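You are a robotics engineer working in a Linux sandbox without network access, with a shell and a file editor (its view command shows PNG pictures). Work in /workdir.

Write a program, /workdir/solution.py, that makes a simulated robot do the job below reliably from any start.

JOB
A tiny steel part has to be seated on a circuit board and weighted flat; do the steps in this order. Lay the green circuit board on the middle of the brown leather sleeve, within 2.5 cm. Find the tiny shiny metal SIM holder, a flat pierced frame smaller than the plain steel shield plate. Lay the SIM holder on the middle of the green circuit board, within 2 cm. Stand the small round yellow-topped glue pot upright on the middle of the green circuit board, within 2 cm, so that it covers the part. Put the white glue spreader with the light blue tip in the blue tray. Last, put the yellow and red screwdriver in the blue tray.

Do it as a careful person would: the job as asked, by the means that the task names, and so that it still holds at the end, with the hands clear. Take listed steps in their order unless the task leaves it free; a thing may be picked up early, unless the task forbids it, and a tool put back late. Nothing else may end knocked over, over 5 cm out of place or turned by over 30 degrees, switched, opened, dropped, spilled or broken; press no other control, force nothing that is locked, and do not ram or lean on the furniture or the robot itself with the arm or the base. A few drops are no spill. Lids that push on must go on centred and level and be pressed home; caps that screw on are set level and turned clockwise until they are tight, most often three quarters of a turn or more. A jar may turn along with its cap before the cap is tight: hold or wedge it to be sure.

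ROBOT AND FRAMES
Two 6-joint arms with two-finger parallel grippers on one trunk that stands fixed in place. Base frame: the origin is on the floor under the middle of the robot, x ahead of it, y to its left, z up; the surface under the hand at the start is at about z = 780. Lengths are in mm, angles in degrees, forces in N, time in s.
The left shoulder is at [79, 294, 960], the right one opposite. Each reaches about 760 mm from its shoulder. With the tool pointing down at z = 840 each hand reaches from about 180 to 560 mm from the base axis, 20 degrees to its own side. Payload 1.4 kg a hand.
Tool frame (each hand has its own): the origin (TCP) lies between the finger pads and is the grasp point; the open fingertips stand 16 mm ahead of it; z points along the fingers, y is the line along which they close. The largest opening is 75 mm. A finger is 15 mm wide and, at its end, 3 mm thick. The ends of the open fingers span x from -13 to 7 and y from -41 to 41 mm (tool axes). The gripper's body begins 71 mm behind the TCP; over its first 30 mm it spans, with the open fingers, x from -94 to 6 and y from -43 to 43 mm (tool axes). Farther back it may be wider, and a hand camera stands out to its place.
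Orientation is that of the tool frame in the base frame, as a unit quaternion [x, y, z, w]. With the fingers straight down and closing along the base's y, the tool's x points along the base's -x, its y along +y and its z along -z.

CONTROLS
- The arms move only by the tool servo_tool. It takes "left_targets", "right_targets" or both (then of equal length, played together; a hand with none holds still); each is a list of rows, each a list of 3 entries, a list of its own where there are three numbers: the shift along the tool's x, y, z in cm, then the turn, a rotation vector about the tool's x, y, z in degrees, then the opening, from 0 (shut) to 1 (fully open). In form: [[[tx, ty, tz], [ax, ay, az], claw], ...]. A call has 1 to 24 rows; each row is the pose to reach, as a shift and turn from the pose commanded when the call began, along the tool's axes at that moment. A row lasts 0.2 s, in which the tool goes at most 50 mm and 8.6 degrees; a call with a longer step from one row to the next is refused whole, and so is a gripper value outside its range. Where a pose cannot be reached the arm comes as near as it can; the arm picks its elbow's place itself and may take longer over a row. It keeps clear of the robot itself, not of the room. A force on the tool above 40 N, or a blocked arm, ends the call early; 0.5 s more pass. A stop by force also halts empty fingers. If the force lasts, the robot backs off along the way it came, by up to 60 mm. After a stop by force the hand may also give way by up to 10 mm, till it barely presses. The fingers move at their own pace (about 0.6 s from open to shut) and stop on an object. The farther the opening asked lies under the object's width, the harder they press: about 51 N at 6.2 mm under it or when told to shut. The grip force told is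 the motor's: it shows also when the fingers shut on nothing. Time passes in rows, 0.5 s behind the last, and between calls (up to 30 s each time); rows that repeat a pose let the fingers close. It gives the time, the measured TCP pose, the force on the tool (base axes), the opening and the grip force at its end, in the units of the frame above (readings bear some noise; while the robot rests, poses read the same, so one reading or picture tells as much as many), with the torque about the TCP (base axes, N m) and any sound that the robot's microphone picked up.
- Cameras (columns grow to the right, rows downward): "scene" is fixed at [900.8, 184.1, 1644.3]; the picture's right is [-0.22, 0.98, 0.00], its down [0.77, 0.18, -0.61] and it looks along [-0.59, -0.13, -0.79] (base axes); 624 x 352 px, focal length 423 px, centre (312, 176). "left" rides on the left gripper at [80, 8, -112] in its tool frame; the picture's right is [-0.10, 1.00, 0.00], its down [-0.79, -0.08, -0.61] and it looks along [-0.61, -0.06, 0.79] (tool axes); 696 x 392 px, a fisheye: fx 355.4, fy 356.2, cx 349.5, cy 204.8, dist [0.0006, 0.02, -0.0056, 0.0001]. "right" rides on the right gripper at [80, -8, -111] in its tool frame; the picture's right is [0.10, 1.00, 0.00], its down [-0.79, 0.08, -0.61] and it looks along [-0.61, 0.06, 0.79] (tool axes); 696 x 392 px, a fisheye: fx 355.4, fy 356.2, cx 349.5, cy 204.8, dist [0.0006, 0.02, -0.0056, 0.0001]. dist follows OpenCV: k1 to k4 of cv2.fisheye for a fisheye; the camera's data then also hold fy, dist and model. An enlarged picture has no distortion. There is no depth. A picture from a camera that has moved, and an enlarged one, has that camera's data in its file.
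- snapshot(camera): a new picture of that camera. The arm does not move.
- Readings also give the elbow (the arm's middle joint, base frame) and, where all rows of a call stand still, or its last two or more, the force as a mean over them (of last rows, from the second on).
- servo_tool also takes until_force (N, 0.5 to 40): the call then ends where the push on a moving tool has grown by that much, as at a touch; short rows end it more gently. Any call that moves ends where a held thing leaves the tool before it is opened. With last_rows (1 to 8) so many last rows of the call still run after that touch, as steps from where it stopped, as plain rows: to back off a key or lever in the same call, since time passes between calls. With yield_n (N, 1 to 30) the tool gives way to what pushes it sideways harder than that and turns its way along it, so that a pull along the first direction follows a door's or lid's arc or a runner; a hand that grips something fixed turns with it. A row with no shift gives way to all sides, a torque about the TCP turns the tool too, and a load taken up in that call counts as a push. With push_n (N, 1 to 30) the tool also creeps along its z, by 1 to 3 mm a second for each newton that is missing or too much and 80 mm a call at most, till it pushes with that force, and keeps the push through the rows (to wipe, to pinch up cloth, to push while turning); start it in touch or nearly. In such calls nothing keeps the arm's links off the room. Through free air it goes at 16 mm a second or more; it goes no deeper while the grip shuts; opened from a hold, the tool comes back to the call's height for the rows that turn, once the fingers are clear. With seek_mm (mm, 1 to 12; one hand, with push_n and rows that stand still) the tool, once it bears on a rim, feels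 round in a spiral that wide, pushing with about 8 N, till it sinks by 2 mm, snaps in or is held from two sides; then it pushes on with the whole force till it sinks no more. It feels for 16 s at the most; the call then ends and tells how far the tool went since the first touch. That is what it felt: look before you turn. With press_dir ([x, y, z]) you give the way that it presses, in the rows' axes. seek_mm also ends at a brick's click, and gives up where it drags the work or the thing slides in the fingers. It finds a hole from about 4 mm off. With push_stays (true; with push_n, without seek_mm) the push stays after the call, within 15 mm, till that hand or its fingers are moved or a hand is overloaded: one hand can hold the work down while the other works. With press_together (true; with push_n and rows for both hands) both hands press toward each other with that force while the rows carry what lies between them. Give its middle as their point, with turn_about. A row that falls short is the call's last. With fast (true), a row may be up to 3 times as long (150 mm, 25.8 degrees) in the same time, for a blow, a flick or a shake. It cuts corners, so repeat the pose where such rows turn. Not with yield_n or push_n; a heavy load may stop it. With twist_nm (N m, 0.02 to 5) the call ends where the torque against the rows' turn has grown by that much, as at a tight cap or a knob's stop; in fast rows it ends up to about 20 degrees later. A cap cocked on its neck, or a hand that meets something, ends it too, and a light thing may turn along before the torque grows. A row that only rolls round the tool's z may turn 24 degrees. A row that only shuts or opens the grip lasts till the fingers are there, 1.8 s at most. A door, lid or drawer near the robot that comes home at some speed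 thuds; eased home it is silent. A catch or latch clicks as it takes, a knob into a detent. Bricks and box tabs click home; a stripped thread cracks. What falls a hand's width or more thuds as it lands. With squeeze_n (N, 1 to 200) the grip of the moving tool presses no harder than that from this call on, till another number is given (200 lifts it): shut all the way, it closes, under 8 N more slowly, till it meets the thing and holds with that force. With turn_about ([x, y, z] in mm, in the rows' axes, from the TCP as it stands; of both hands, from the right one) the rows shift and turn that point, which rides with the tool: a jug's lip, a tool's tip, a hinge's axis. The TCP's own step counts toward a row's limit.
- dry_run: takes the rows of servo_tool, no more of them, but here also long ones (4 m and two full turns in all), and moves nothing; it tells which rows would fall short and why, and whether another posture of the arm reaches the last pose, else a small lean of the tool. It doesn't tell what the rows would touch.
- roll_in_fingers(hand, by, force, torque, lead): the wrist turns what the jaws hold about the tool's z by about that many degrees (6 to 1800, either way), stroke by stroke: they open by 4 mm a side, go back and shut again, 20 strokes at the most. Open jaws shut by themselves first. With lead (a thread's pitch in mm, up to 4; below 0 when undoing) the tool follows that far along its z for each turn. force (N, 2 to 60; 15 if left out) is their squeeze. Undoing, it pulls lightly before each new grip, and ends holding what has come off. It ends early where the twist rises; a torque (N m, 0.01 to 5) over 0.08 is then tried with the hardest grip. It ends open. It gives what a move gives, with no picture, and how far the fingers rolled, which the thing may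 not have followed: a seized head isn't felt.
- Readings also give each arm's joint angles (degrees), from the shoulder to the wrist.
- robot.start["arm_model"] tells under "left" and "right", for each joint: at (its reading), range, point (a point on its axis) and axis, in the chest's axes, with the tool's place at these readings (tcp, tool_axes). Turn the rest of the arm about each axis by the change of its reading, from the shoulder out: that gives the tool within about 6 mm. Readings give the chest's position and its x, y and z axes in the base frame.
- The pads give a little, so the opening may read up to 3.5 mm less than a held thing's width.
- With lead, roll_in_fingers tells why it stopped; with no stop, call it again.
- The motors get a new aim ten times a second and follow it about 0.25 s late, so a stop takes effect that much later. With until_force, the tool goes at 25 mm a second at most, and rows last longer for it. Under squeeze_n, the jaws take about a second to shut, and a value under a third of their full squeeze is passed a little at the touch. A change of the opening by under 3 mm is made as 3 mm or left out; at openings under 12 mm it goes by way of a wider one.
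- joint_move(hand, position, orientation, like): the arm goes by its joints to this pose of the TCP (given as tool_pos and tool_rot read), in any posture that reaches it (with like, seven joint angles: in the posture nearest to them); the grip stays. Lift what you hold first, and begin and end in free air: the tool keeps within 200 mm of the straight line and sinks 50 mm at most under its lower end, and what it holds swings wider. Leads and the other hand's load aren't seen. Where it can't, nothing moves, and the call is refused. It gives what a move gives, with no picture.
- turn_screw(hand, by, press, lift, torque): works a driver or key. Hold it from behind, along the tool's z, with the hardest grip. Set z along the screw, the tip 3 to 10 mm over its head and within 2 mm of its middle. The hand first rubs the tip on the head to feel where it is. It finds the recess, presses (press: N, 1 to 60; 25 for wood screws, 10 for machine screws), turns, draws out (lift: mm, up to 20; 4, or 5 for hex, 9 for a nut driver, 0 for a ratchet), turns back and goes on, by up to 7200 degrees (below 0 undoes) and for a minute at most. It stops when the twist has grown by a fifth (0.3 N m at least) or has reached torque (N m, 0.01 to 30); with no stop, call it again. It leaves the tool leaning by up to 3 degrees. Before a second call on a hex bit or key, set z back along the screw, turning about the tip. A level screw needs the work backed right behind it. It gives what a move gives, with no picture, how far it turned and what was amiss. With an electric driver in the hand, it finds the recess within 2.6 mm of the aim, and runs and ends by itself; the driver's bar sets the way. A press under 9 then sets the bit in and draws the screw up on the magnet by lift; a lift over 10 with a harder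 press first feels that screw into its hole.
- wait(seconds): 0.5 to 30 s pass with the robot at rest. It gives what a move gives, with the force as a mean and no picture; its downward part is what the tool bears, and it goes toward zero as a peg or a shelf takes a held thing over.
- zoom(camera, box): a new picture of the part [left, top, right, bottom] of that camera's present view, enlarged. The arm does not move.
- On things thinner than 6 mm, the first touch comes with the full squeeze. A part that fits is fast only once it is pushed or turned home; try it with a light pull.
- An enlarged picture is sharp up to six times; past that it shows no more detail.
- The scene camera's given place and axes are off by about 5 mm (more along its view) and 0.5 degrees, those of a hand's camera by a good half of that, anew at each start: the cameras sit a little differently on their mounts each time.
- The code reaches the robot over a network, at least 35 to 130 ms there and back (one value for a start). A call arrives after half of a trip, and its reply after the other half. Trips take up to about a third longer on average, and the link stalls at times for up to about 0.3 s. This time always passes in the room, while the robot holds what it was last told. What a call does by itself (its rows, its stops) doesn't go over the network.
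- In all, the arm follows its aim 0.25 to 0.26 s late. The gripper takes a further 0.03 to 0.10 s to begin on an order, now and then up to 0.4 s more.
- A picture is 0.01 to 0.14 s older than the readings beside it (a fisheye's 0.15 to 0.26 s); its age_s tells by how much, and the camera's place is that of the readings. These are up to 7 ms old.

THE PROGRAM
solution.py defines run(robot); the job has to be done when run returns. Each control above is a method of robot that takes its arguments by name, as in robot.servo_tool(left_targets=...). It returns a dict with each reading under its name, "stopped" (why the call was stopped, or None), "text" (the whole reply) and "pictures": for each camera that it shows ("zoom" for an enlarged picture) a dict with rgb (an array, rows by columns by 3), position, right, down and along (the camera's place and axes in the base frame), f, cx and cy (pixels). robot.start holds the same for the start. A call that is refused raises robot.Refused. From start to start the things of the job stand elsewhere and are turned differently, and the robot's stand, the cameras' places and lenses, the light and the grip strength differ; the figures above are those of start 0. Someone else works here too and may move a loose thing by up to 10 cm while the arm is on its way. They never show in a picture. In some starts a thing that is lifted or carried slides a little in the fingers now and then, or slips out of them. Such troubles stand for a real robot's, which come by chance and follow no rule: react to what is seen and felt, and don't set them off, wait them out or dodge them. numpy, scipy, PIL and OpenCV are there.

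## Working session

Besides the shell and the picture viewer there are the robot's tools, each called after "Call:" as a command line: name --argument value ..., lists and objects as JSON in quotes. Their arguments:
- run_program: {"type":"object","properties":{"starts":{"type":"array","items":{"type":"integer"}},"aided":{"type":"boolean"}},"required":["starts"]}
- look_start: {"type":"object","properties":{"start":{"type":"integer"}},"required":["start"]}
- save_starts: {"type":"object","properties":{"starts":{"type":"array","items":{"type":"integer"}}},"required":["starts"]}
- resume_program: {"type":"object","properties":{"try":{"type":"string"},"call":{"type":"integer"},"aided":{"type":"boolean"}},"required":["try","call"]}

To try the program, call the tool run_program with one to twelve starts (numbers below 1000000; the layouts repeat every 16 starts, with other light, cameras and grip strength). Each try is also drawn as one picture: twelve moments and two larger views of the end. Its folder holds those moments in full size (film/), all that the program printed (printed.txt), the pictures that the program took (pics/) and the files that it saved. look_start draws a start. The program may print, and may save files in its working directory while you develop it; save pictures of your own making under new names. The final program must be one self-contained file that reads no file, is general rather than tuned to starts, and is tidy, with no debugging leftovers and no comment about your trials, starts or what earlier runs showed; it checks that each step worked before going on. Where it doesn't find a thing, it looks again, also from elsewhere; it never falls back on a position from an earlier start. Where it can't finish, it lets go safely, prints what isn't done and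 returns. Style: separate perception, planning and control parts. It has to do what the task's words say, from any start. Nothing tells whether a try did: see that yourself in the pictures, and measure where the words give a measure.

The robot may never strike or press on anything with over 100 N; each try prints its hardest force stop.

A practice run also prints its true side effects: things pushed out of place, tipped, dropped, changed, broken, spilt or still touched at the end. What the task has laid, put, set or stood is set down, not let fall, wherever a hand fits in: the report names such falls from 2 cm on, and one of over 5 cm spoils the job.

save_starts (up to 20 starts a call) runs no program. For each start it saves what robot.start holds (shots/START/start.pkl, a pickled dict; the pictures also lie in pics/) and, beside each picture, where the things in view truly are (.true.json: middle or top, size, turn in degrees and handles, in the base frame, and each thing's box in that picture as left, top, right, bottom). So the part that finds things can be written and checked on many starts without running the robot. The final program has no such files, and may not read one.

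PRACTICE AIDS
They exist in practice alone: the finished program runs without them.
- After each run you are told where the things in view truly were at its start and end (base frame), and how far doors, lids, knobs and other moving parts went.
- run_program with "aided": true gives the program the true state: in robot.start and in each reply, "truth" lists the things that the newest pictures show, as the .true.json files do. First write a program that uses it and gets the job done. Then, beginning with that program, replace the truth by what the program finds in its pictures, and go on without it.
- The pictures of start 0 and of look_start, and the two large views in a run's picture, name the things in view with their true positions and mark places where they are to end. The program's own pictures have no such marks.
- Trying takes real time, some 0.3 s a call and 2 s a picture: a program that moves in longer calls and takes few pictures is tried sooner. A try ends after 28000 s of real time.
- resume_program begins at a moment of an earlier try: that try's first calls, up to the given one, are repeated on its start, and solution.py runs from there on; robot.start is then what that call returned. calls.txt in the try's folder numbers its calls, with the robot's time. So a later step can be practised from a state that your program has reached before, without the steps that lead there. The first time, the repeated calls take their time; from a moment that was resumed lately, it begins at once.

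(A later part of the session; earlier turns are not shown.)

```bash
cd /workdir; cat dev/parts/40_things.py dev/parts/45_eyes.py dev/parts/47_bench.py
```

```text
# ======================================================================================
# Perception: finding the things
# ======================================================================================

def soft(value, low, high):
    """-1 at or below low, +1 at or above high."""
    return np.clip(2 * (value - low) / (high - low) - 1, -1, 1)


def roughness(top):
    """Slope of the brightness in its weaker direction: high on the plaid, low on plain things."""
    level = np.log(blur(top.rgb.mean(-1), 1.0 / top.step) + 15.0)
    along_x, along_y = np.gradient(level, top.step)
    slope = along_x + 1j * along_y
    slope /= np.maximum(np.abs(slope) / 0.04, 1)
    total, real, imaginary = (blur(part, 5.0 / top.step)
                              for part in (np.abs(slope) ** 2, (slope ** 2).real, (slope ** 2).imag))
    return np.sqrt(np.maximum(total - np.hypot(real, imaginary), 0) / 2)


def cue(top, name):
    """How much each cell of a top view looks like the named surface, from -1 to 1."""
    r, g, b = np.moveaxis(blur(top.rgb, 0.5), -1, 0)
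    light = (r + g + b) / 3
    blue = (b - r) / (b + r + 20)
    green = (g - np.maximum(r, b)) / (g + 20)
    looks = {
        "not blue": lambda: [soft(-blue, -0.22, -0.08)],
        "grey": lambda: [soft(-blue, -0.22, -0.08), soft(blue, -0.22, -0.1), soft(-green, -0.14, -0.04)],
        "green": lambda: [soft(green, -0.04, 0.12)],
        "yellow": lambda: [soft((g - b) / (g + 20), 0.1, 0.3), soft(g / (r + 10), 0.4, 0.6),
                           soft(r / (g + 10), 0.8, 0.95)],
        "red": lambda: [soft((r - np.maximum(g, b)) / (r + 20), 0.25, 0.45)],
        "brown": lambda: [soft(-blue, -0.06, 0.08), soft(-light, -150, -100)],
        "dark": lambda: [soft(-light, -130, -80), soft(-blue, -0.25, -0.12)],
        "white": lambda: [soft(-blue, -0.16, -0.05), soft(light, 70, 130)],
        "pale blue": lambda: [soft(blue, 0.05, 0.18), soft(g, 70, 120)],
        "plain blue": lambda: [soft(blue, 0.1, 0.22), soft(-roughness(top), -0.010, -0.004)],
    }
    name, _, glaring = name.partition(" or ")
    likeness = np.min(looks[name](), axis=0)
    if glaring:
        likeness = np.maximum(likeness, 0.8 * soft(np.minimum(np.minimum(r, g), b), 120, 190) - 0.2)
    return likeness.astype(np.float32) * top.valid


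def box(x0, x1, y0, y1, z=0.0):
    return [[x0, y0, z], [x1, y0, z], [x1, y1, z], [x0, y1, z], [x0, y0, z]]


def circle(radius, z=0.0):
    return [radius * heading(a) + UP * z for a in np.linspace(0, 2 * np.pi, 25)]


def filled(x0, x1, y0, y1, spacing):
    return [[[x0, y, 0.0], [x1, y, 0.0]] for y in np.linspace(y0, y1, int((y1 - y0) / spacing) + 1)]


class Shape:
    """What a thing looks like from above: lines in its own frame along which a cue should hold.

    Its x runs along its length. It is matched on the plane that lies `level` above its foot,
    first on cells of `step`; `period` is the turn after which it looks the same. The lines of
    a round thing turn about its axis to face the camera.
    """

    def __init__(self, name, size, level, step, period, accept, lines, round_=False):
        self.name, self.size, self.level = name, np.array(size, float), level
        self.step, self.period, self.accept, self.round = step, period, accept, round_
        self.probes = []
        total = sum(abs(weight) for _, weight, _ in lines)
        for look, weight, paths in lines:
            points, directions = map(np.vstack, zip(*(along_path(p, 0.7 * step) for p in paths)))
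            normals = -(directions[:, 0] + 1j * directions[:, 1]) ** 2
            self.probes.append((look, points, weight / total / len(points), normals))
        self.radius = max(np.linalg.norm(points[:, :2], axis=1).max() for _, points, _, _ in self.probes)

    def layers(self, top):
        layers = {look: cue(top, look)[..., None] for look in {p[0] for p in self.probes} - {"edge"}}
        layers["edge"] = edge_field(top.rgb, 0.2) * morph(top.valid, cv2.MORPH_ERODE, 3)[..., None]
        return layers

    def laid(self, top, centre, yaw):
        """For each probe: its cue, its points on the top view's plane, and their weights."""
        axes = yaw_turn(yaw)
        if self.round:
            axes[:, 1] = unit(np.cross(top.eye - centre, axes[:, 0]))
        for look, points, weight, normals in self.probes:
            spots = slide(points @ axes.T + centre, top.eye, top.z)
            edges = weight * normals * np.exp(2j * yaw)
            weights = np.stack([edges.real, edges.imag], 1) if look == "edge" else np.full((len(spots), 1), weight)
            yield look, spots, weights


SIM_FRAME = [box(-15, 16, -7.1, 7.1), [[4.7, -7, 0], [4.7, 7, 0]], [[-16, -8, 0], [-16, 8, 0]],
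             *filled(-14, -7, -5, 5, 2.5)]
SIM_EDGES = [box(-17, 17, -8, 8), box(-5.7, 3.2, -6.2, 6.2), box(6.3, 15.3, -6.2, 6.2)]
SIM_HOLES = filled(-4.2, 1.8, -4.5, 4.5, 2) + filled(7.8, 13.8, -4.5, 4.5, 2)
BOARD_CANS = [box(-26.5, -4.2, -14.7, 15.9, 1), box(0, 16, 2.7, 16.8, 1)]

SLEEVE = Shape("sleeve", (150, 78, 5), 4.5, 3.0, np.pi, 0.66, [
    ("brown", 3, filled(-69, 69, -33, 33, 11) + [box(-71, 71, -35, 35)]),
    ("brown", -2, [box(-82, 82, -46, 46)]), ("edge", 1.5, [box(-75, 75, -39, 39)])])
BOARD = Shape("circuit board", (58, 38, 3), 1.0, 1.5, 2 * np.pi, 0.5, [
    ("green or glare", 2, [box(-27.8, 27.8, -17, 18), [[-2, -16, 0], [-2, 16, 0]], *filled(-1, 26, -15, 0, 5)]),
    ("green", -1, [box(-33, 33, -23, 23)]), ("green", -0.7, filled(-23, -8, -11, 12, 5) + filled(3, 13, 6, 14, 4)),
    ("edge", 2, [box(-29, 29, -19, 19)]), ("edge", 1, BOARD_CANS)])
SIM = Shape("SIM holder", (34, 16, 2), 1.0, 0.7, 2 * np.pi, 0.44, [
    ("grey", 1.2, SIM_FRAME), ("grey", -0.6, SIM_HOLES),
    ("grey", -0.6, [box(-20, 20, -10.5, 10.5)]), ("edge", 4, SIM_EDGES)])
POT = Shape("glue pot", (42, 42, 13), 12.5, 1.5, 0.0, 0.6, [
    ("yellow or glare", 2, [circle(6), circle(12), circle(16.5)]), ("yellow", -1, [circle(21), circle(24)]),
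    ("dark", 1.5, [circle(20)]), ("edge", 2, [circle(18.6), circle(21.1)])])
SPREADER = Shape("glue spreader", (108, 18, 13), 9.0, 1.5, 2 * np.pi, 0.58, [
    ("white", 3, filled(-51, 32, -3.5, 3.5, 3.5)), ("pale blue", 1, filled(40, 50, -5, 5, 5)),
    ("white", -0.6, filled(40, 50, -5, 5, 5)), ("white", -1.6, [box(-62, 42, -13, 13)]),
    ("edge", 1, [box(-54, 36, -6, 6)]), ("edge", 1.5, [box(36, 54, -9.3, 9.3)])])
SCREWDRIVER = Shape("screwdriver", (148, 21, 21), 10.5, 1.5, 2 * np.pi, 0.6, [
    ("yellow", 2, filled(-12, 26, -7.5, 7.5, 2.5)), ("red", 2, filled(41, 68, -8, 8, 2.5)),
    ("yellow", -1, [box(-22, 48, -14, 14)]), ("red", -1, [box(20, 82, -14, 14)]),
    ("edge", 0.8, [[[-12, y, 0], [66, y, 0]] for y in (-10.7, 10.7)])], round_=True)
TRAY_FLOOR, TRAY_WALL = 3.0, 7.0
TRAY = Shape("tray", (200, 260, 40), 40.0, 3.0, np.pi, 0.3, [
    ("plain blue", 2, [box(-90, 90, -120, 120), box(-76, 76, -106, 106), box(-62, 62, -92, 92, -20)]),
    ("edge", 2.5, [box(-99, 99, -129, 129)]), ("edge", 1, [box(-96, 96, -126, 126, -38)])])


@dataclass
class Thing:
    """A thing as found: its middle on the matching plane, its turn, and where it was seen from.

    It is certain once it has matched its shape well.
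    """
    shape: Shape
    centre: np.ndarray
    yaw: float
    score: float = 0.0
    eye: np.ndarray = field(default_factory=lambda: UP * 1e6)
    certain: bool = False

    @property
    def seen_from(self):
        return np.linalg.norm(self.eye - self.centre)

    @property
    def foot(self):
        return self.centre[2] - self.shape.level

    @property
    def top(self):
        return self.foot + self.shape.size[2]

    @property
    def pose(self):
        return Pose(self.centre, yaw_turn(self.yaw))

    def at(self, pose):
        return replace(self, centre=pose.p, yaw=np.arctan2(pose.R[1, 0], pose.R[0, 0]))

    def change(self, other):
        """How far another sighting is from this one, a turn counting as a shift of its ends."""
        turned = abs(wrap(other.yaw - self.yaw, self.shape.period)) if self.shape.period else 0.0
        return np.linalg.norm(other.centre - self.centre) + 30 * turned

    def corners(self, pad):
        """Points that span its body, grown sideways by pad."""
        x, y = self.shape.size[:2] / 2 + pad
        outline = np.array(box(-x, x, -y, y) if self.shape.period else circle(x))
        return self.pose.apply(np.vstack([outline + UP * (z - self.centre[2]) for z in (self.foot, self.top)]))

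    def distance(self, points):
        """Level distance of points from its outline; negative inside."""
        local = self.pose.inverse().apply(points)[..., :2]
        if self.shape.period == 0:
            return np.linalg.norm(local, axis=-1) - self.shape.size[0] / 2
        beyond = np.abs(local) - self.shape.size[:2] / 2
        return np.linalg.norm(np.maximum(beyond, 0), axis=-1) + np.minimum(beyond.max(-1), 0)


def find(shape, views, low, high, allowed):
    """The best match of a shape on the table, between low and high where allowed, or None."""
    guesses = coarse_matches(shape, views, low, high, TABLE_Z + shape.level, allowed)
    return accepted([refine(guess, views, 0.7) for guess in guesses])


def find_near(expected, views, radius):
    """The thing within radius of where it is expected, even if much of it is hidden, or None."""
    shape, centre = expected.shape, expected.centre
    guesses = coarse_matches(shape, views, centre - radius, centre + radius, centre[2])
    if radius > 30:
        return accepted([refine(guess, views, 0.6) for guess in guesses])
    stayed = refine(expected, views, 0.3, centre)
    moved = accepted([refine(guess, views, 0.45, centre) for guess in guesses[:3]])
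    if moved and moved.score > stayed.score + (0.08 if moved.change(stayed) > 6 else 0.0):
        return moved
    lenient = expected.certain and stayed.change(expected) < 6
    return stayed if stayed.score > max(shape.accept - 0.16 * lenient, 0.28) else None


def accepted(things):
    best = max(things, key=lambda thing: thing.score, default=None)
    return best if best and best.score > best.shape.accept else None


def coarse_matches(shape, views, low, high, z, allowed=None):
    """The few places and turns at which a shape fits best, on coarse cells."""
    margin = shape.radius + 3 * shape.step + (70 if shape is TRAY else 4)
    top = TopView(views, low[:2] - margin, high[:2] + margin, shape.step, z)
    if not top.valid.any():
        return []
    half = int(margin / shape.step) - 1
    layers = shape.layers(top)
    names = sorted(layers)
    stack = np.dstack([layers[name] for name in names])
    first = dict(zip(names, np.cumsum([0] + [layers[name].shape[2] for name in names])))
    middle = top.world(np.array(top.shape) / 2)
    count = max(1, int(shape.period * shape.radius / (2.6 * shape.step)))
    best = best_turn = None
    for yaw in np.arange(count) * shape.period / count:
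        template = np.zeros((2 * half + 1, 2 * half + 1, stack.shape[2]), np.float32)
        for look, spots, weights in shape.laid(top, middle, yaw):
            cells = np.clip(np.round((spots - middle)[:, :2] / top.step).astype(int) + half, 0, 2 * half)
            np.add.at(template[..., first[look]:first[look] + weights.shape[1]], tuple(cells.T), weights)
        score = cv2.matchTemplate(stack, template, cv2.TM_CCORR)
        if best is None:
            best, best_turn = score, np.full(score.shape, yaw)
        best_turn[score > best] = yaw
        best = np.maximum(best, score)
    peaks = np.argwhere(best == ndimage.maximum_filter(best, size=max(3, int(0.5 * shape.radius / top.step))))
    if allowed is not None:
        peaks = peaks[allowed(top.world(peaks + half))]
    peaks = sorted(peaks, key=lambda cell: -best[tuple(cell)])[:4]
    return [Thing(shape, top.world(cell + half), best_turn[tuple(cell)]) for cell in peaks
            if best[tuple(cell)] > 0.6 * best[tuple(peaks[0])] > 0]


def refine(thing, views, least_shown, anchor=None):
    """Climb to the best fit nearby, on finer cells.

    Each cue is judged by its part that shows, down to the share least_shown. Where the picture
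    leaves the place open, it stays at the anchor.
    """
    shape = thing.shape
    top = TopView.around(views, thing.centre, 1.5 * shape.radius + 8, shape.step / 2.2, thing.centre[2])
    layers, valid = shape.layers(top), top.valid.astype(np.float32)
    shifts = np.array(list(itertools.product((0, -1, 1), (0, -1, 1), (0,))), float)
    centre, yaw, score = thing.centre, thing.yaw, 0.0
    for stride in shape.step * np.array([1, 1, 1, 0.5, 0.5, 0.5, 0.25, 0.25, 0.12, 0.12]):
        turns = yaw + np.array([0, -1, 1] if shape.period else [0]) * 1.3 * stride / shape.radius
        scores = np.zeros((len(turns), len(shifts)))
        for row, angle in zip(scores, turns):
            for look, spots, weights in shape.laid(top, centre, angle):
                spots = spots + stride * shifts[:, None]
                fit = sum(top.sample(layers[look][..., k], spots) @ weights[:, k] for k in range(weights.shape[1]))
                row += fit / np.maximum(top.sample(valid, spots).mean(axis=1), least_shown)
        if anchor is not None:
            scores -= 0.003 * np.linalg.norm(centre + stride * shifts - anchor, axis=1)
        i, j = np.unravel_index(np.argmax(scores), scores.shape)
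        centre, yaw, score = centre + stride * shifts[j], turns[i], scores[i, j]
    return Thing(shape, centre, wrap(yaw), float(score), top.eye, thing.certain or score > shape.accept + 0.08)


# ======================================================================================
# Perception: taking pictures of the bench
# ======================================================================================

BENCH_LOW, BENCH_HIGH = np.array([180.0, -560.0]), np.array([840.0, 600.0])
GRID_STEP = 2.0
TALLEST = 76.0


def bench_cells(points):
    """Indices of points on the bench grid."""
    inside = np.clip(points[:, :2], BENCH_LOW, BENCH_HIGH - GRID_STEP)
    return tuple(np.round((inside - BENCH_LOW) / GRID_STEP).astype(int).T)


def bench_grid(step=GRID_STEP):
    x, y = np.mgrid[BENCH_LOW[0]:BENCH_HIGH[0]:step, BENCH_LOW[1]:BENCH_HIGH[1]:step]
    return np.stack([x, y, np.full(x.shape, TABLE_Z)], axis=-1)


def snapshot(robot, camera):
    view = View(robot.snapshot(camera=camera)["pictures"][camera])
    view.gains = colour_gains(view.rgb)
    return view


def enlarged(robot, camera, whole, low, high):
    size = whole.rgb.shape[1::-1]
    box_ = [float(v) for v in (*np.clip(low, 0, size), *np.clip(high, 0, size))]
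    view = View(robot.zoom(camera=camera, box=box_)["pictures"]["zoom"]).placed(whole.pose)
    view.gains = whole.gains
    return view


def scene_mosaic(robot):
    """The bench in the scene camera's sharpest enlargements."""
    whole = snapshot(robot, "scene")
    tile = np.array(whole.rgb.shape[1::-1]) / 6
    spots = bench_grid(10.0).reshape(-1, 3)
    tiles, counts = np.unique(whole.project(spots[whole.shows(spots, 1.0)]) // tile, axis=0, return_counts=True)
    return [enlarged(robot, "scene", whole, index * tile, (index + 1) * tile) for index in tiles[counts > 3]]


class HandCamera:
    """A hand's camera: it tells where the tool truly is and finds things from close by."""

    def __init__(self, robot, name, reading):
        self.robot, self.name = robot, name
        self.view = View(robot.start["pictures"][name])
        self.mount = reading.inverse() @ self.view.pose
        self.mount_fitted = False
        self.width = FULL_OPENING

    def fit(self, width):
        """Measure the camera's place on the tool; the fingers must be open and empty."""
        tips = np.vstack([finger_points(FINGER_OUTLINE, side, width) for side in (-1, 1)])
        pixels = self.view.pixels(self.mount.inverse().apply(tips))
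        view = enlarged(self.robot, self.name, self.view, pixels.min(0) - 45, pixels.max(0) + 45)
        mount = fit_mount(view, self.mount, width)
        if mount is not None:
            self.mount, self.mount_fitted = mount, True

    def look(self, cloth, tool, width, rough):
        """Take a picture; gives the tool's true pose, or None where too little cloth shows."""
        self.width = width
        view = snapshot(self.robot, self.name)
        view.hidden = gripper_mask(view, self.mount, width, 1.5)
        pose = cloth.locate(view, tool @ self.mount, rough)
        self.view = view.placed(pose or tool @ self.mount)
        return pose and pose @ self.mount.inverse()

    def close_up(self, point, radius):
        """The last picture, or an enlargement if a part of it holds all that is wanted."""
        half = radius * self.view.focal[0] / np.linalg.norm(point - self.view.pose.p)
        if half > 170 or not self.view.shows(point):
            return self.view
        pixel = self.view.project(point)
        view = enlarged(self.robot, self.name, self.view, pixel - half, pixel + half)
        view.hidden = gripper_mask(view, self.mount, self.width, 0.5)
        return view

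    def see(self, expected, radius, cover=()):
        """The thing as found within radius of where it is expected, or None."""
        view = self.close_up(expected.centre, radius + expected.shape.radius + 4)
        return find_near(expected, [covered(view, cover)], radius)


def covered(view, things):
    """The view with what those things hide left out."""
    view = copy.copy(view)
    view.hidden = np.zeros(view.rgb.shape[:2], np.uint8) if view.hidden is None else view.hidden.copy()
    for thing in things:
        pixels = np.clip(view.project(thing.corners(1.0)), -30000, 30000).astype(np.int32)
        cv2.fillConvexPoly(view.hidden, cv2.convexHull(pixels), 1)
    return view


def sight_crossing(a, b):
    """Where the lines of sight to two sightings of one thing come nearest to each other."""
    rays = np.stack([unit(a.centre - a.eye), -unit(b.centre - b.eye)], axis=1)
    lengths = np.linalg.lstsq(rays, b.eye - a.eye, rcond=None)[0]
    return b.eye - rays[:, 1] * lengths[1]


class TableChart:
    """Where the scene camera sees bare cloth, and where the table begins."""

    def __init__(self, views):
        self.top = TopView(views, BENCH_LOW - 90, BENCH_HIGH + 90, GRID_STEP, TABLE_Z)
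        r, g, b = np.moveaxis(blur(self.top.rgb, 0.7) + 10, -1, 0)
        greenish = morph(g * g > 1.16 * r * b, cv2.MORPH_OPEN, 3)
        self.bare = morph(cloth_mask(self.top) & ~greenish & (roughness(self.top) > 0.005), cv2.MORPH_OPEN, 3)
        hull = self._painted(np.zeros(self.top.shape, np.uint8), np.argwhere(self.bare))
        self.before_edge = (np.cumsum(hull, axis=0) < 3) & hull.any(axis=0)

    @staticmethod
    def _painted(mask, cells):
        if len(cells):
            cv2.fillConvexPoly(mask, cv2.convexHull(cells[:, ::-1].astype(np.int32)), 1)
        return mask

    def on_table(self, points):
        return self.top.sample(self.before_edge, points, 1.0) < 0.5

    def bare_share(self, point, radius):
        return self.top.sample(self.bare, point + block((-radius, radius), (-radius, radius), (0, 0), 10)).mean()

    def clutter(self, things):
        """On the bench grid: how high whatever is neither cloth nor one of the things can be.

        It cannot reach higher than where the line of sight passes over it to bare cloth again.
        """
        top = self.top
        free = (self.bare | self.before_edge).astype(np.uint8)
        for thing in things:
            self._painted(free, top.cell(slide(thing.corners(8.0), top.eye, TABLE_Z)))
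        free = morph(morph(free, cv2.MORPH_CLOSE, 5), cv2.MORPH_DILATE, 1)
        spots = bench_grid()
        heights = np.full(spots.shape[:2], TALLEST, np.float32)
        for height in np.arange(TALLEST, -1, -4.0):
            heights[top.sample(free, slide(spots + UP * height, top.eye, TABLE_Z)) > 0.5] = height
        return heights


def tray_contents(views, tray):
    """On the bench grid: where something lies on the tray's floor, which itself has no sharp edges."""
    spots = bench_grid() + UP * (TRAY_FLOOR + 3)
    top = TopView.around(views, tray.centre, TRAY.radius, GRID_STEP, spots[0, 0, 2])
    floor = top.world(top.cells())
    in_sight = top.valid & (tray.distance(floor) < -14) & (tray.distance(slide(floor, top.eye, tray.centre[2])) < -9)
    slope = np.hypot(*np.gradient(np.log(top.rgb[..., 2] + 20.0)))
    other = ndimage.binary_fill_holes(morph(in_sight & (slope > 0.12), cv2.MORPH_CLOSE, 4))
    return top.sample(morph(other, cv2.MORPH_OPEN, 2), spots) > 0.75


# ======================================================================================
# Perception: what is where
# ======================================================================================

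SHAPES = (TRAY, SLEEVE, BOARD, SIM, POT, SPREADER, SCREWDRIVER)


class Bench:
    """The latest sighting of each thing of the job, and maps of the rest."""

    def __init__(self, robot):
        self.robot = robot
        self.things = {}
        self.shown = set()
        self.unconfirmed = []
        self.views = self.cloth = self.table = self.clutter = self.contents = None

    def survey(self):
        """Look with the scene camera; things that it does not show keep their last sighting."""
        self.views = scene_mosaic(self.robot)
        self.cloth, self.table = ClothMap(self.views), TableChart(self.views)
        self.shown = set()
        for shape in SHAPES:
            if self.clutter is None:
                self.enter(self.search(shape, self.views, BENCH_LOW, BENCH_HIGH))
            elif shape in self.things and not self._ruled_out(shape, self.things[shape].centre):
                self.enter(self._near_last(shape))
        self._chart()

    def confirm(self, shape):
        """Whether the latest survey shows the thing, at its last place or anywhere else."""
        if shape not in self.shown:
            self.enter(self.search(shape, self.views, BENCH_LOW, BENCH_HIGH))
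            self._chart()
        return shape in self.shown

    def enter(self, thing):
        if thing is not None:
            self.things[thing.shape] = thing
            self.shown.add(thing.shape)

    def _chart(self):
        self.clutter = self.table.clutter(self.things.values())
        self.contents = np.zeros(self.clutter.shape, bool)
        if TRAY in self.things:
            self.contents = tray_contents(self.views, self.things[TRAY])

    def search(self, shape, views, low, high):
        """The thing anywhere in a part of the bench."""
        thing = find(shape, views, low, high, lambda spots: self.table.on_table(spots + [10, 0, 0])
                     & (views is not self.views or ~self._ruled_out(shape, spots)))
        return thing and self.rested(thing)

    def _ruled_out(self, shape, spots):
        """Whether a closer look has twice failed to find the thing at those spots."""
        misses = [np.linalg.norm((spots - miss.centre)[..., :2], axis=-1) < 15
                  for miss in self.unconfirmed if miss.shape is shape]
        return np.sum(misses, axis=0) >= 2

    def _near_last(self, shape):
        """The thing at or near its last place; a closer sighting that still fits is kept."""
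        last = self.things[shape]
        riders = self.lying_on(last)
        views = [covered(view, riders) for view in self.views if view.shows(last.centre, -400)]
        if not views or any(rider.shape.size[0] > shape.size[0] for rider in riders):
            return None
        seen = find_near(last, views, 20.0)
        return last if seen and last.seen_from < 0.5 * seen.seen_from and last.change(seen) < 5 else seen

    def lying_on(self, base):
        later = (self.things.get(shape) for shape in SHAPES[SHAPES.index(base.shape) + 1:])
        return [thing for thing in later if thing and min(base.distance(thing.centre), thing.distance(base.centre)) < 0]

    def is_covered(self, shape):
        return shape in self.things and bool(self.lying_on(self.things[shape]))

    def rested(self, thing):
        """A sighting moved along its line of sight onto whatever known thing lies beneath."""
        foot = TABLE_Z
        for shape in SHAPES[:SHAPES.index(thing.shape)]:
            base = self.things.get(shape)
            if base and base.distance(thing.centre) < 0:
                foot = max(foot, base.foot + TRAY_FLOOR if shape is TRAY else base.top)
        return replace(thing, centre=slide(thing.centre, thing.eye, foot + thing.shape.level))

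    def others(self, shape):
        return [thing for thing in self.things.values() if thing.shape is not shape]
```

```bash
cd /workdir; cat dev/parts/50_model.py dev/parts/55_obstacles.py dev/parts/60_plan.py
```

```text
# ======================================================================================
# Planning: the arm model
# ======================================================================================

class ArmModel:
    """Kinematics of one arm (yaw, three pitches, yaw, roll) and the error of its readings."""

    JOINTS = [0, 1, 3, 4, 5, 6]
    AHEAD = np.radians([0, 0, 90, 0, 90, 0])

    def __init__(self, start, name):
        self.name = name
        self.shift, self.twist = np.zeros(3), np.eye(3)
        data = start["arm_model"][name]
        chest = Pose(start["chest position"], np.array(start["chest axes"]).T)
        self.at = np.radians(data["at"])[self.JOINTS]
        self.limits = np.radians(data["range"])[self.JOINTS]
        self.points = chest.apply(np.array(data["point"])[self.JOINTS])
        self.axes = unit(np.array(data["axis"])[self.JOINTS] @ chest.R.T)
        axes = Rotation.from_matrix(np.array(data["tool_axes"]).T).as_matrix()
        self.tool = chest @ Pose(data["tcp"], axes)
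        links = self.links(self.AHEAD)
        self.ahead = links[-1] @ self.tool
        points = np.array([link.apply(p) for link, p in zip(links, self.points)])
        self.signs = np.sign([(link.R @ a)[k] for link, a, k in zip(links, self.axes, (2, 1, 1, 1, 2, 0))])
        self.base = points[0]
        wrist = np.array([points[4][0], self.base[1], points[5][2]])
        self.to_wrist = wrist - self.ahead.p
        plane = [complex(p[0] - self.base[0], -p[2]) for p in (*points[1:4], wrist)]
        self.shoulder = plane[0]
        self.upper, self.fore, self.last = np.diff(plane)

    def links(self, joints):
        frames, frame = [], Pose(np.zeros(3), np.eye(3))
        for point, axis, angle in zip(self.points, self.axes, joints - self.at):
            rotation = turn(axis * angle)
            frame = frame @ Pose(point - rotation @ point, rotation)
            frames.append(frame)
        return frames

    def calibrate(self, reading, true):
        self.shift, self.twist = true.p - reading.p, reading.R.T @ true.R

    def true(self, reading):
        return Pose(reading.p + self.shift, reading.R @ self.twist)

    def reading(self, true):
        return Pose(true.p - self.shift, true.R @ self.twist.T)

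    def pose(self, joints):
        return self.true(self.links(joints)[-1] @ self.tool)

    def joints(self, pose):
        return self.solve(self.reading(pose))[0]

    def room(self, pose):
        return self.solve(self.reading(pose))[1]

    def within_reach(self, pose):
        """The pose, moved toward the arm's comfortable distance as far as is needed to reach it."""
        out = (pose.p - self.base) * [1, 1, 0]
        way = unit(out) * np.sign(380 - np.linalg.norm(out))
        tries = (pose.shifted(way * distance) for distance in range(0, 120, 3))
        return next((near for near in tries if self.room(near) > 4), pose)

    def solve(self, pose):
        """Joint angles for a pose as read, and the room left to the nearest limit (mm or degrees)."""
        relative = pose.R @ self.ahead.R.T
        wrist = pose.p + relative @ self.to_wrist
        out = wrist - self.base
        yaw = np.arctan2(out[1], out[0])
        n = yaw_turn(-yaw) @ relative
        pitch = np.arctan2(-n[2, 0], n[0, 0])
        span = complex(np.hypot(out[0], out[1]), -wrist[2]) - self.last * np.exp(1j * pitch) - self.shoulder
        upper, fore = abs(self.upper), abs(self.fore)
        bend = np.arccos(np.clip((abs(span) ** 2 - upper ** 2 - fore ** 2) / (2 * upper * fore), -1, 1))
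        elbow = bend - np.angle(self.fore / self.upper)
        shoulder = np.angle(span / (self.upper + self.fore * np.exp(1j * elbow)))
        angles = [yaw, shoulder, elbow, pitch - shoulder - elbow,
                  np.arcsin(np.clip(n[1, 0], -1, 1)), np.arctan2(-n[1, 2], n[1, 1])]
        joints = self.AHEAD + self.signs * wrap(np.array(angles))
        room = np.degrees(np.minimum(joints - self.limits[:, 0], self.limits[:, 1] - joints))
        return joints, min(room.min(), upper + fore - abs(span))

    def bearing(self, point):
        return np.arctan2(point[1] - self.base[1], point[0] - self.base[0])


def tool_axes(yaw, lean=0.0):
    """Tool axes pointing down with the camera behind, facing yaw, fingers leaning out ahead."""
    return yaw_turn(yaw) @ turn([0.0, -lean, 0.0]) @ np.diag([-1.0, 1.0, -1.0])



# ======================================================================================
# Planning: obstacles
# ======================================================================================

@functools.cache
def hand_points(width):
    """Points on the hull of a hand with that opening, in the tool frame."""
    parts, hull = [], FINGER_SECTIONS[[0, -2, -1]]
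    for z in (16, 12, 8, 2, -6, -16, -26, -36, -44, -52, -66):
        front, back, outer = (np.interp(-z, -hull[:, 0], hull[:, k]) for k in (1, 2, 3))
        section = block((back, front), (0, outer), (z, z), 7 if z > -10 else 14)
        parts += [finger_points(section, side, width) for side in (-1, 1)]
    parts.append(block((-94, 6), (-43, 43), (-88, -66), 22))
    parts.append(block((-72, -16), (-28, 28), (-190, -110), 28))
    parts.append(block((10, 98), (-20, 20), (-132, -108), 22))
    return np.vstack(parts)


class HeightMap:
    """Heights above the table on the bench grid."""

    RADII = np.array([0.0, 2.0, 4.0, 6.0, 8.0, 10.0, 14.0, 22.0])

    def __init__(self, heights):
        tops = np.where(heights > 0, heights + TABLE_Z, 0).astype(np.float32)
        self.grown = np.stack([tops] + [cv2.dilate(tops, disc(r / GRID_STEP)) for r in self.RADII[1:]], axis=-1)

    def tops(self, points):
        """For each point and each of the radii: the highest top that near."""
        return self.grown[bench_cells(points)]

    def clearances(self, points, floor):
        """About how far each point is from the nearest obstacle that rises above the floor."""
        tops = self.tops(points)
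        above = points[:, 2:] - tops * (tops > floor + 0.5)
        beside = np.hypot(self.RADII[:-1], np.maximum(above[:, 1:], 0)).min(axis=1)
        return np.minimum(np.minimum(above[:, 0], beside), self.RADII[-1])


class Obstacles:
    """The known things, which must not be touched, and the clutter, whose height is a bound."""

    def __init__(self, things, clutter, contents, table):
        spots = bench_grid(GRID_STEP)
        heights = np.where(contents, TRAY_FLOOR + 7.0, 0.0)
        for thing in things:
            distance = thing.distance(spots)
            solid = (distance < 0) & ((distance > -TRAY_WALL) | (thing.shape is not TRAY))
            heights[solid] = np.maximum(heights[solid], thing.top - TABLE_Z)
        self.known, self.clutter = HeightMap(heights), HeightMap(clutter)
        self.table = table

    def cost(self, points, floor, wanted=12.0):
        """Grows as the points come near obstacles; steeply where they would meet a known one."""
        clearance = self.known.clearances(points, floor).min()
        short = max(wanted - clearance, 0)
        known = 1.5 * short + 0.15 * short ** 2 + 30.0 * max(2.0 - clearance, 0)
        near = np.maximum(12.0 - self.clutter.clearances(points, floor), 0)
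        clutter = 0.5 * near.max() + 5.0 * near.mean() + 3.0 * np.clip(near.max() - 4, 0, 7)
        return known + clutter + 4.0 * max(TABLE_Z - points[:, 2].min(), 0)

    def lift(self, points, margin):
        """How far the points must be raised to pass over everything."""
        tops = np.maximum(self.known.tops(points)[:, -2], self.clutter.tops(points)[:, -3])
        return (np.maximum(tops, TABLE_Z) + margin - points[:, 2]).max()

    def on_table(self, spots, radius):
        """Whether spots lie that far inside the table's near edge."""
        return self.table.on_table(spots - [radius, 0, 0])


# ======================================================================================
# Planning: grasps, places and paths
# ======================================================================================

IMPOSSIBLE = 1e4
RELAY_COST = 45.0


@dataclass(frozen=True)
class Grip:
    """A kind of hold on a thing: where along it, with the jaws how turned, how wide and how hard.

    The open jaws leave `slack` on each side and may miss the place by `tolerance`. Their tips
    end `tip_gap` above the thing's foot; at zero they feel for the surface. A round thing may
    be taken from any side of its axis, and then `tip_gap` is how far they reach past the axis.
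    """
    place: float
    angle: float
    width: float
    squeeze: float
    slack: float
    tolerance: float
    tip_gap: float = 0.0
    cost: float = 0.0
    lean_cost: float = 0.7
    leans: tuple = (-15, -10, -5, 0, 4, 8, 12, 16, 20, 25, 30, 36, 44)


GRIPS = {
    BOARD: (Grip(0, 0, 38, 15, 9, 5, lean_cost=1.0), Grip(0, 90, 58, 15, 9, 5, cost=12, lean_cost=1.0)),
    SIM: (Grip(-16.3, 0, 19.5, 8, 8, 2.5, lean_cost=2.0, leans=(-5, 0, 4, 8, 12)),
          Grip(-16.3, 0, 19.5, 7, 8, 1.4, cost=40, lean_cost=1.5, leans=(16, 20, 25)),
          Grip(-2, 0, 16, 5, 9, 4, cost=28, lean_cost=0.7, leans=(25, 30, 36, 44))),
    POT: tuple(Grip(0, angle, 42, 20, 10, 4, tip_gap=4) for angle in range(0, 180, 15)),
    SPREADER: tuple(Grip(place, 0, 11, 20, 11, 5, cost=cost) for place, cost in ((-3, 0), (-22, 15), (16, 15))),
    SCREWDRIVER: (Grip(50, 0, 21, 45, 7, 3.5, tip_gap=8, lean_cost=0.4, leans=tuple(range(-50, 51, 10))),),
}


@dataclass
class Grasp:
    """A grip with the tool's pose in the thing's frame."""
    shape: Shape
    grip: Grip
    hold: Pose
    spin: float
    cost: float

    @property
    def opening(self):
        return min(self.grip.width + 2 * self.grip.slack, FULL_OPENING)

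    def approach(self, pose):
        """The direction in which the tool backs away from the thing at that pose."""
        return way_out(pose @ self.hold)

    def vantage(self, pose):
        """Where the tool takes a last look before it comes down on the thing at that pose."""
        return (pose @ self.hold).shifted(32 * (self.approach(pose) + UP))


def way_out(tool):
    """The steepest direction in which the fingers slide off what is between them."""
    closing = tool.R[:, 1]
    return unit(UP - closing * closing[2])


def grasps(shape):
    for grip, flip, spin in itertools.product(GRIPS[shape], (0, 180), range(-75, 76, 5) if shape.round else [0]):
        for lean in grip.leans:
            axes = turn([np.radians(spin), 0, 0]) @ tool_axes(np.radians(grip.angle + flip), np.radians(lean))
            if shape.round:
                origin = [grip.place, 0, 0] - axes[:, 2] * (TIP_Z - grip.tip_gap)
            else:
                origin = [grip.place, 0, 0] - axes @ [np.interp(lean, (-16, 16), (-4.0, 5.3)), 0, TIP_Z]
                origin[2] = grip.tip_gap - shape.level - (TIP_CORNERS @ axes[2]).min()
            yield Grasp(shape, grip, Pose(origin, axes), np.radians(spin),
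                        grip.cost + grip.lean_cost * (abs(lean) + abs(spin)))


def cheapest_first(pairs):
    return sorted(pairs, key=lambda pair: pair[0])


def pose_cost(arm, grasp, pose, obstacles):
    """What speaks against holding a thing at that pose: little reach to spare, or obstacles."""
    tool = pose @ grasp.hold
    room = min(arm.room(tool), arm.room(tool.shifted(12 * grasp.approach(pose))) + 2)
    if room < 6:
        return IMPOSSIBLE
    points = tool.apply(hand_points(grasp.opening))
    return 1.5 * max(22 - room, 0) + obstacles.cost(points, pose.p[2] - grasp.shape.level)


def ranked_grasps(arm, thing, obstacles, bias):
    """Costs and grasps, cheapest first. bias(arm, grasp, pose) adds the caller's own cost."""
    rated = [(g.cost + bias(arm, g, thing.pose) + pose_cost(arm, g, thing.pose, obstacles), g)
             for g in grasps(thing.shape)]
    return cheapest_first(pair for pair in rated if pair[0] < IMPOSSIBLE / 2)


def best_place(arm, grasp, places, obstacles):
    """The cost and pose of the best of the places, given as such pairs, cheapest first."""
    best = (IMPOSSIBLE, None)
    spins = (0, -20, 20, -40, 40) if grasp.spin else (0,)
    for (cost, pose), spin in itertools.product(places, spins):
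        if cost + 0.5 * abs(spin) < best[0]:
            pose = Pose(pose.p, pose.R @ turn([np.radians(spin) - grasp.spin, 0, 0]))
            cost += 0.5 * abs(spin) + pose_cost(arm, grasp, pose, obstacles)
            best = min(best, (cost, pose), key=lambda pair: pair[0])
    return best


def places_on(shape, base):
    """Poses of a thing on the middle of another; lengthwise looks best."""
    centre = np.array([*base.centre[:2], base.top + shape.level])
    places = [(6.0 * abs(np.sin(angle)) * bool(shape.period), Pose(centre, yaw_turn(base.yaw + angle)))
              for angle in np.radians(np.arange(0, 360, 15))]
    return cheapest_first(places)


def free_places(shape, centres, yaws, obstacles, space):
    """Costs and poses for the given middles and turns, by how much of that space they leave around."""
    body = body_points(shape)
    return [(obstacles.cost(pose.apply(body), TABLE_Z, space), pose)
            for pose in (Pose(c, yaw_turn(yaw)) for c, yaw in itertools.product(centres, yaws))]


def places_in(shape, tray, obstacles):
    """Poses on the tray's floor; lengthwise leaves more room for the next thing."""
    floor = tray.foot + TRAY_FLOOR + shape.level - tray.centre[2]
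    centres = tray.pose.apply(block((-60, 60), (-90, 90), (floor, floor), (4, 15, 1)))
    along = free_places(shape, centres, tray.yaw + np.radians([90, 270]), obstacles, 12.0)
    across = free_places(shape, centres, tray.yaw + np.radians([0, 180]), obstacles, 12.0)
    return cheapest_first(cheapest_first(along)[:200] + [(cost + 30, pose) for cost, pose in cheapest_first(across)[:40]])


def relay_places(thing, arm, obstacles):
    """Poses on the bare table from which that arm can take the thing with an upright hand."""
    shape, spots = thing.shape, bench_grid(24.0).reshape(-1, 3)
    reach = np.linalg.norm(spots[:, :2] - arm.base[:2], axis=1)
    bare = obstacles.on_table(spots, shape.radius)
    centres = spots[bare & (reach > 300) & (reach < 440)] + UP * shape.level
    places = free_places(shape, centres, np.radians(np.arange(0, 360, 45)), obstacles, 20.0)
    return cheapest_first((cost + 0.03 * flat_distance(pose.p, thing.centre), pose) for cost, pose in places)[:400]


@functools.cache
def body_points(shape):
    """Points on a thing's underside, in its own frame."""
    x, y = shape.size[:2] / 2
    return block((-x, x), (-y, y), (-shape.level, -shape.level), 8)


@dataclass
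class Plan:
    cost: float
    arm: ArmModel
    grasp: Grasp
    place: Pose
    relay: bool = False


def plan_move(arm, thing, places, obstacles, bias):
    """The best way for an arm to bring a thing to one of the places."""
    best = Plan(IMPOSSIBLE, arm, None, None)
    for cost, grasp in ranked_grasps(arm, thing, obstacles, bias)[:14]:
        if cost < best.cost:
            place_cost, place = best_place(arm, grasp, places, obstacles)
            if place is not None and cost + place_cost < best.cost:
                best = Plan(cost + place_cost, arm, grasp, place)
    return best


def plan_relay(arm, finisher, thing, places, obstacles, bias):
    """The way for an arm to lay a thing where the finisher can take it on, at the cost of both moves."""
    stops = [pair for pair in relay_places(thing, finisher, obstacles) if flat_distance(pair[1].p, thing.centre) > 40]
    first = plan_move(arm, thing, stops, obstacles, bias)
    if first.grasp is None:
        return first
    second = plan_move(finisher, thing.at(first.place), places, obstacles, bias)
    return replace(first, cost=first.cost + second.cost + RELAY_COST, relay=True) if second.grasp else second


def plan_path(arm, start, end, points, obstacles, margin):
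    """Tool poses from start to end that keep the points (tool frame) above the obstacles."""
    first, last = arm.joints(start), arm.joints(end)
    shares = np.linspace(0, 1, 2 + int(np.degrees(np.abs(last - first).max()) / 2.5))
    path = [start] + [arm.pose(first + (last - first) * share) for share in shares[1:-1]] + [end]
    heights = np.array([pose.p[2] + obstacles.lift(pose.apply(points), margin) for pose in path])
    heights = np.maximum(heights, start.p[2] + (end.p[2] - start.p[2]) * shares)
    heights = np.minimum(np.maximum.accumulate(heights), np.maximum.accumulate(heights[::-1])[::-1])
    heights = ndimage.uniform_filter1d(ndimage.maximum_filter1d(heights, 5), 5)
    raised = [arm.within_reach(pose.shifted(UP * (z - pose.p[2]))) for pose, z in zip(path, heights)]
    return [start] + raised + [end]


def viewpoint(arm, point):
    """A tool pose from which the hand's camera overlooks a point and the cloth before it."""
    bearing = arm.bearing(point)
    spot = np.array([*point[:2], TABLE_Z + 115]) - 75 * heading(bearing)
    lean = np.interp(flat_distance(spot, arm.base), (400, 560), (0.0, 0.45))
    return arm.within_reach(Pose(spot, tool_axes(bearing, lean)))


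def over_cloth(arm, start, tool, table):
    """A stop on the way from start: the tool pose swung about the arm's base to over bare cloth."""
    swung = [Pose(arm.base, yaw_turn(angle)) @ tool.shifted(out - arm.base)
             for angle in np.radians(np.arange(-60, 61, 10))
             for out in np.outer((0, 50, 100), heading(arm.bearing(tool.p)))]

    def merit(pose):
        detour = flat_distance(pose.p, tool.p) + 0.4 * flat_distance(pose.p, start.p)
        return table.bare_share(pose.p, 80) - 0.0008 * detour

    return max((pose for pose in swung if arm.room(pose) > 4), key=merit, default=tool)


def search_points():
    """Points from whose viewpoints the hands overlook all of the bench that they can reach."""
    ys = (480, 300, 120, -60, -240, -420)
    return [np.array([x, y, TABLE_Z]) for x, row in ((380, ys), (600, ys[::-1])) for y in row]
```

```bash
cd /workdir; cat dev/parts/70_hand.py; cat dev/wrapper.py; cat dev/devlog.py; cat dev/ed.py
```

```text
# ======================================================================================
# Control: one hand
# ======================================================================================

class Setback(Exception):
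    """Something went wrong that another attempt may put right."""


class Hand:
    """Moves an arm by true tool poses, correcting for its soft joints by readings and pictures."""

    MAX_ROWS = 24
    ROW_TURN = np.radians(7.0)

    def __init__(self, robot, name):
        self.robot, self.name = robot, name
        self.arm = ArmModel(robot.start, name)
        self._note(robot.start)
        self.command = self.reading
        self.claw = 1.0
        self.camera = HandCamera(robot, name, self.reading)
        self.located = self.sure = self.parked = False
        self.tips_farther = 0.0

    @property
    def pose(self):
        return self.arm.true(self.reading)

    def is_near(self, goal, distance):
        shift, rotation = self.pose.gap(goal)
        return np.linalg.norm(shift) < distance and np.linalg.norm(rotation) < 0.35

    def _note(self, reply):
        rotation = Rotation.from_quat(reply[f"{self.name}_tool_rot"])
        self.reading = Pose(reply[f"{self.name}_tool_pos"], rotation.as_matrix())
        self.width = reply[f"{self.name}_grip_width"]

    def _play(self, commands, **options):
        self.parked = False
        for first in range(0, len(commands), self.MAX_ROWS):
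            batch = commands[first:first + self.MAX_ROWS]
            steps = [self.command.inverse() @ command for command in batch]
            rows = [[(step.p / 10).tolist(), np.degrees(turn_vector(step.R)).tolist(), self.claw] for step in steps]
            try:
                reply = self.robot.servo_tool(**{f"{self.name}_targets": rows}, **options)
            except self.robot.Refused as refusal:
                raise Setback(f"a move was refused: {refusal}") from refusal
            self._note(reply)
            self.command = self.reading if reply["stopped"] else batch[-1]
            if reply["stopped"]:
                raise Setback(reply["stopped"])

    def _follow(self, commands, pace):
        """Go along a line of commanded poses, easing in and out, at most pace mm a row."""
        gaps = [a.gap(b) for a, b in itertools.pairwise(commands)]
        efforts = [max(np.linalg.norm(shift) / pace, np.linalg.norm(rotation) / self.ROW_TURN, 1e-6)
                   for shift, rotation in gaps]
        marks = np.concatenate([[0], np.cumsum(efforts)])
        speeds = np.ones(int(np.ceil(marks[-1])) + (marks[-1] > 2))
        speeds[[0, -1]] = 0.5
        rows = []
        for mark in np.cumsum(speeds) / speeds.sum() * marks[-1]:
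            k = min(np.searchsorted(marks, mark), len(gaps)) - 1
            share = (mark - marks[k]) / efforts[k]
            rows.append(commands[k].moved(share * gaps[k][0], share * gaps[k][1]))
        self._play(rows + rows[-1:])

    def nudge(self, shift, rotation=np.zeros(3), pace=8.0):
        self._follow([self.command, self.command.moved(shift, rotation)], pace)

    def travel(self, goal, obstacles, load=None):
        """Go to a pose in free air, over all obstacles. load: points of what is held (tool frame)."""
        points = hand_points(FULL_OPENING) if load is None else np.vstack([hand_points(FULL_OPENING), load])
        path = plan_path(self.arm, self.arm.true(self.command), goal, points, obstacles, 25.0)
        self._follow([self.arm.reading(pose) for pose in path], 32.0 if load is None else 20.0)

    def park(self, obstacles=None):
        """Go out of the scene camera's way."""
        if self.parked:
            return
        side = np.sign(self.arm.base[1])
        rest = Pose(self.arm.base * [1, 1, 0] + [160, 120 * side, TABLE_Z + 200], tool_axes(0.5 * side))
        self.claw = 1.0
        if obstacles is not None:
            self.travel(self.arm.true(rest), obstacles)
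        try:
            self._note(self.robot.joint_move(hand=self.name, position=rest.p.tolist(),
                                             orientation=Rotation.from_matrix(rest.R).as_quat().tolist()))
            self.command = rest
        except self.robot.Refused:
            self._follow([self.command, rest], 32.0)
        self.parked = True

    def settle(self, goal, tolerance=1.5):
        """Push the command on until the tool is at the goal; it may stay a little above it."""
        for _ in range(6):
            shift, rotation = self.pose.gap(goal)
            if np.hypot(*shift[:2]) < tolerance and -2 * tolerance < shift[2] < tolerance \
                    and np.linalg.norm(rotation) < 0.012 * tolerance:
                return
            self.nudge(0.9 * shift, 0.9 * rotation)
            if np.linalg.norm(self.command.p - self.reading.p) > 35:
                raise Setback("the hand does not follow its command")

    def lower(self, goal, feel=True):
        """Sink until the tool bears on something near the goal; without feel, stop just above it."""
        stalled = 0.0
        while True:
            shift, rotation = self.pose.gap(goal)
            height, push = -shift[2], self.reading.p[2] - self.command.p[2]
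            if (stalled > 3 and push > 11 + 1.5 * max(height - 4, 0)) or (height < 1.5 and not feel):
                return
            if push > 30 or height < -20:
                raise Setback("the hand does not come down where it should")
            steer = 0.6 * (stalled < 8)
            step = np.clip(0.55 * height, 2.0 if feel else 1.2, 10.0)
            self.nudge(np.append(steer * shift[:2], -step), steer * rotation)
            sunk = height - (self.pose.p[2] - goal.p[2])
            stalled = stalled + step - sunk if sunk < 0.45 * step else 0.0

    def ease(self):
        """Take the push off whatever the tool bears on."""
        push = self.reading.p[2] - self.command.p[2]
        if push > 6:
            self.nudge(UP * (push - 5))

    def touch(self, level):
        """Learn from the fingertips resting at that level how far they are from the camera."""
        tips = self.pose.apply(TIP_CORNERS)
        ray = unit(tips[1] - self.camera.view.pose.p)
        farther = (level - tips[:, 2].min()) / ray[2]
        if self.sure and -3.5 < self.tips_farther + farther < 6.8:
            self.arm.shift += ray * farther
            self.camera.mount = self.camera.mount.shifted(-farther * ray @ self.pose.R)
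            self.tips_farther += farther

    def withdraw(self, direction, distance):
        """Back away until the tool has truly gone that far."""
        start = self.pose
        for gone in (3.0, 10.0, distance):
            goal = self.arm.within_reach(start.shifted(direction * gone))
            for _ in range(8):
                shift, rotation = self.pose.gap(goal)
                if shift @ direction < 0.25 * gone:
                    break
                self.nudge(0.8 * shift + 2 * direction, 0.5 * rotation, 4.0 + gone / 4)

    def open(self, width):
        self.claw = float(np.clip(width / FULL_OPENING, 0, 1))
        self._grip()

    def shut(self, squeeze):
        self.claw = 0.0
        self._grip(squeeze_n=squeeze)

    def _grip(self, **options):
        for _ in range(6):
            before = self.width
            self._play([self.command] * 3, **options)
            if abs(self.width - before) < 0.4 or abs(self.width - self.claw * FULL_OPENING) < 1:
                return

    def rest(self):
        """Wait until the arm has stopped creeping."""
        for _ in range(5):
            before = self.reading
            self._note(self.robot.wait(seconds=0.5))
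            if np.linalg.norm(self.reading.p - before.p) < 0.8:
                return

    def look(self, cloth):
        """Take a picture and learn from it how far the readings are off."""
        self.rest()
        if not self.camera.mount_fitted and self.width > 25 and self.claw > 0:
            self.camera.fit(self.width)
        true = self.camera.look(cloth, self.pose, self.width, not self.located)
        if true is None and self.located:
            true = self.camera.look(cloth, self.pose, self.width, True)
        if true is not None:
            self.arm.calibrate(self.reading, true)
            self.located = True
        self.sure = true is not None
import sys; sys.path.insert(0,'/workdir/dev')
import devlog
def run(robot): devlog.run(robot)
"""tracing wrapper: runs sol.run with logs in trace.txt and log.pkl (no pictures; see pics/)"""
import sys,time,pickle,traceback,numpy as np
import sol
np.set_printoptions(precision=1,suppress=True,linewidth=200)
NAMES={'brown leather phone sleeve':sol.SLEEVE,'green circuit board':sol.BOARD,'sim holder':sol.SIM,'screen glue pot':sol.POT,'glue spreader':sol.SPREADER,'yellow and red screwdriver':sol.SCREWDRIVER,'parts tray':sol.TRAY}
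class R:
    def __init__(s,r): s._r=r;s.start=r.start;s.Refused=r.Refused;s.n=0;s.truth={};s.last=r.start;s.log=[]
    def __getattr__(s,n):
        f=getattr(s._r,n)
        def g(**k):
            s.n+=1;r=f(**k)
            for t in r.get('truth',[]):
                if t['name'] in NAMES and 'centre' in t: s.truth[NAMES[t['name']]]=t
            if 'time' in r: s.last=r
            s.log.append((s.n,n,k,{a:b for a,b in r.items() if a not in('pictures','text')}))
            return r
        return g
def nm(sh): return sh.name.split()[-1][:6]
def run(robot,main=None):
    r=R(robot);out=open('trace.txt','w');t0=time.time();finds=[]
    def log(*a): print('%d %.0fs/%.0f'%(r.n,r.last['time'],time.time()-t0),*a,file=out,flush=True)
    def th(t):
        if t is None: return 'None'
        s='%s %s y%.0f s%.2f'%(nm(t.shape),t.centre,np.degrees(t.yaw),t.score);x=r.truth.get(t.shape)
        if x: s+=' T%s y%.0f t%s'%(np.array(x['centre']).astype(int),x['yaw']+90*(t.shape is sol.SIM),x.get('tilt'))
        return s
    def hs(h): return 'p%s lag%s F%s w%.1f f%.1f'%(h.pose.p,h.reading.p-h.command.p,np.array(r.last[h.name+'_contact_force']).round().astype(int),h.width,r.last[h.name+'_grip_force'])
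    def wrap(o,name,after):
        f=getattr(o,name)
        def g(*a,**k):
            n0=r.n
            try: x=f(*a,**k)
            except Exception as e: log(name,'!!',repr(e)[:150]);raise
            s=after(x,r.n-n0,*a,**k)
            if s: log(name,s)
            return x
        setattr(o,name,g)
    def err(h,g): d,w=g.gap(h.pose);return 'err%s %s'%(d,np.degrees(w))
    H=sol.Hand;J=sol.Job
    wrap(H,'settle',lambda x,n,h,g,*a,**k:'%d %s lag%s'%(n,err(h,g),h.reading.p-h.command.p))
    wrap(H,'lower',lambda x,n,h,g,*a,**k:'%d %s %s'%(n,err(h,g),hs(h)))
    for m in('withdraw','travel','shut'): wrap(H,m,lambda x,n,h,*a,**k:'%d %s'%(n,hs(h)))
    wrap(H,'look',lambda x,n,h,*a:'%s %s d%s E%s'%(h.name,h.sure,h.arm.shift,np.degrees(sol.turn_vector(h.arm.twist))))
    wrap(H,'touch',lambda x,n,h,*a:'%.1f'%h.tips_farther)
    def see(x,n,c,e,*a,**k):
        finds.append(dict(n=r.n,hand=c.name,pose=(c.view.pose.p,c.view.pose.R),mount=(c.mount.p,c.mount.R),width=c.width,gains=c.view.gains,shape=e.shape.name,centre=e.centre,yaw=e.yaw,args=a[:1],cover=[(t.shape.name,t.centre,t.yaw) for t in (a[1] if len(a)>1 else ())],found=x and (x.centre,x.yaw,x.score)))
        return 'r%.0f %s'%(a[0],th(x))+(' d%s'%(x.centre-e.centre) if x else ' '+nm(e.shape))
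    wrap(sol.HandCamera,'see',see)
    wrap(sol.HandCamera,'fit',lambda x,n,c,w:'%s %s %s'%(c.name,c.mount_fitted,c.mount.p))
    wrap(sol.Bench,'survey',lambda x,n,b:' '.join('%s %.2f'%(nm(s),b.things[s].score if s in b.shown else -1) for s in sol.SHAPES))
    wrap(sol.Bench,'confirm',lambda x,n,b,s:'%s %s'%(x,th(b.things.get(s))))
    def pl(p):
        z=p.grasp.hold.R[:,2];return '%s cost %.0f relay %s tilt %.0f spin %.0f w%.0f place %s'%(p.arm.name,p.cost,p.relay,np.degrees(np.arccos(-z[2])),np.degrees(p.grasp.spin),p.grasp.grip.width,p.place.p)
    wrap(J,'plan',lambda x,n,*a:pl(x))
    wrap(J,'triangulate',lambda x,n,j,s:th(j.things[s]))
    wrap(J,'review',lambda x,n,j:'======== done %d'%j.done)
    wrap(J,'let_go',lambda x,n,j:'--------')
    wrap(J,'hunt',lambda x,n,j,s:th(j.things[s]))
    for m in('approach','pick','deliver'): wrap(J,m,lambda *a:'')
    try: (main or sol.run)(r)
    except Exception: log(traceback.format_exc());print(traceback.format_exc()[-700:])
    finally: pickle.dump((r.log,finds),open('log.pkl','wb'))
def edit(p,*pairs):
    p='/workdir/dev/parts/'+p;s=open(p).read()
    for a,b in pairs:
        if isinstance(a,tuple):
            i=s.index(a[0]);j=s.index(a[1],i+1) if a[1] else len(s);s=s[:i]+b+s[j:]
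        else:
            assert a in s,(p,a)
            s=s.replace(a,b)
    open(p,'w').write(s)
```

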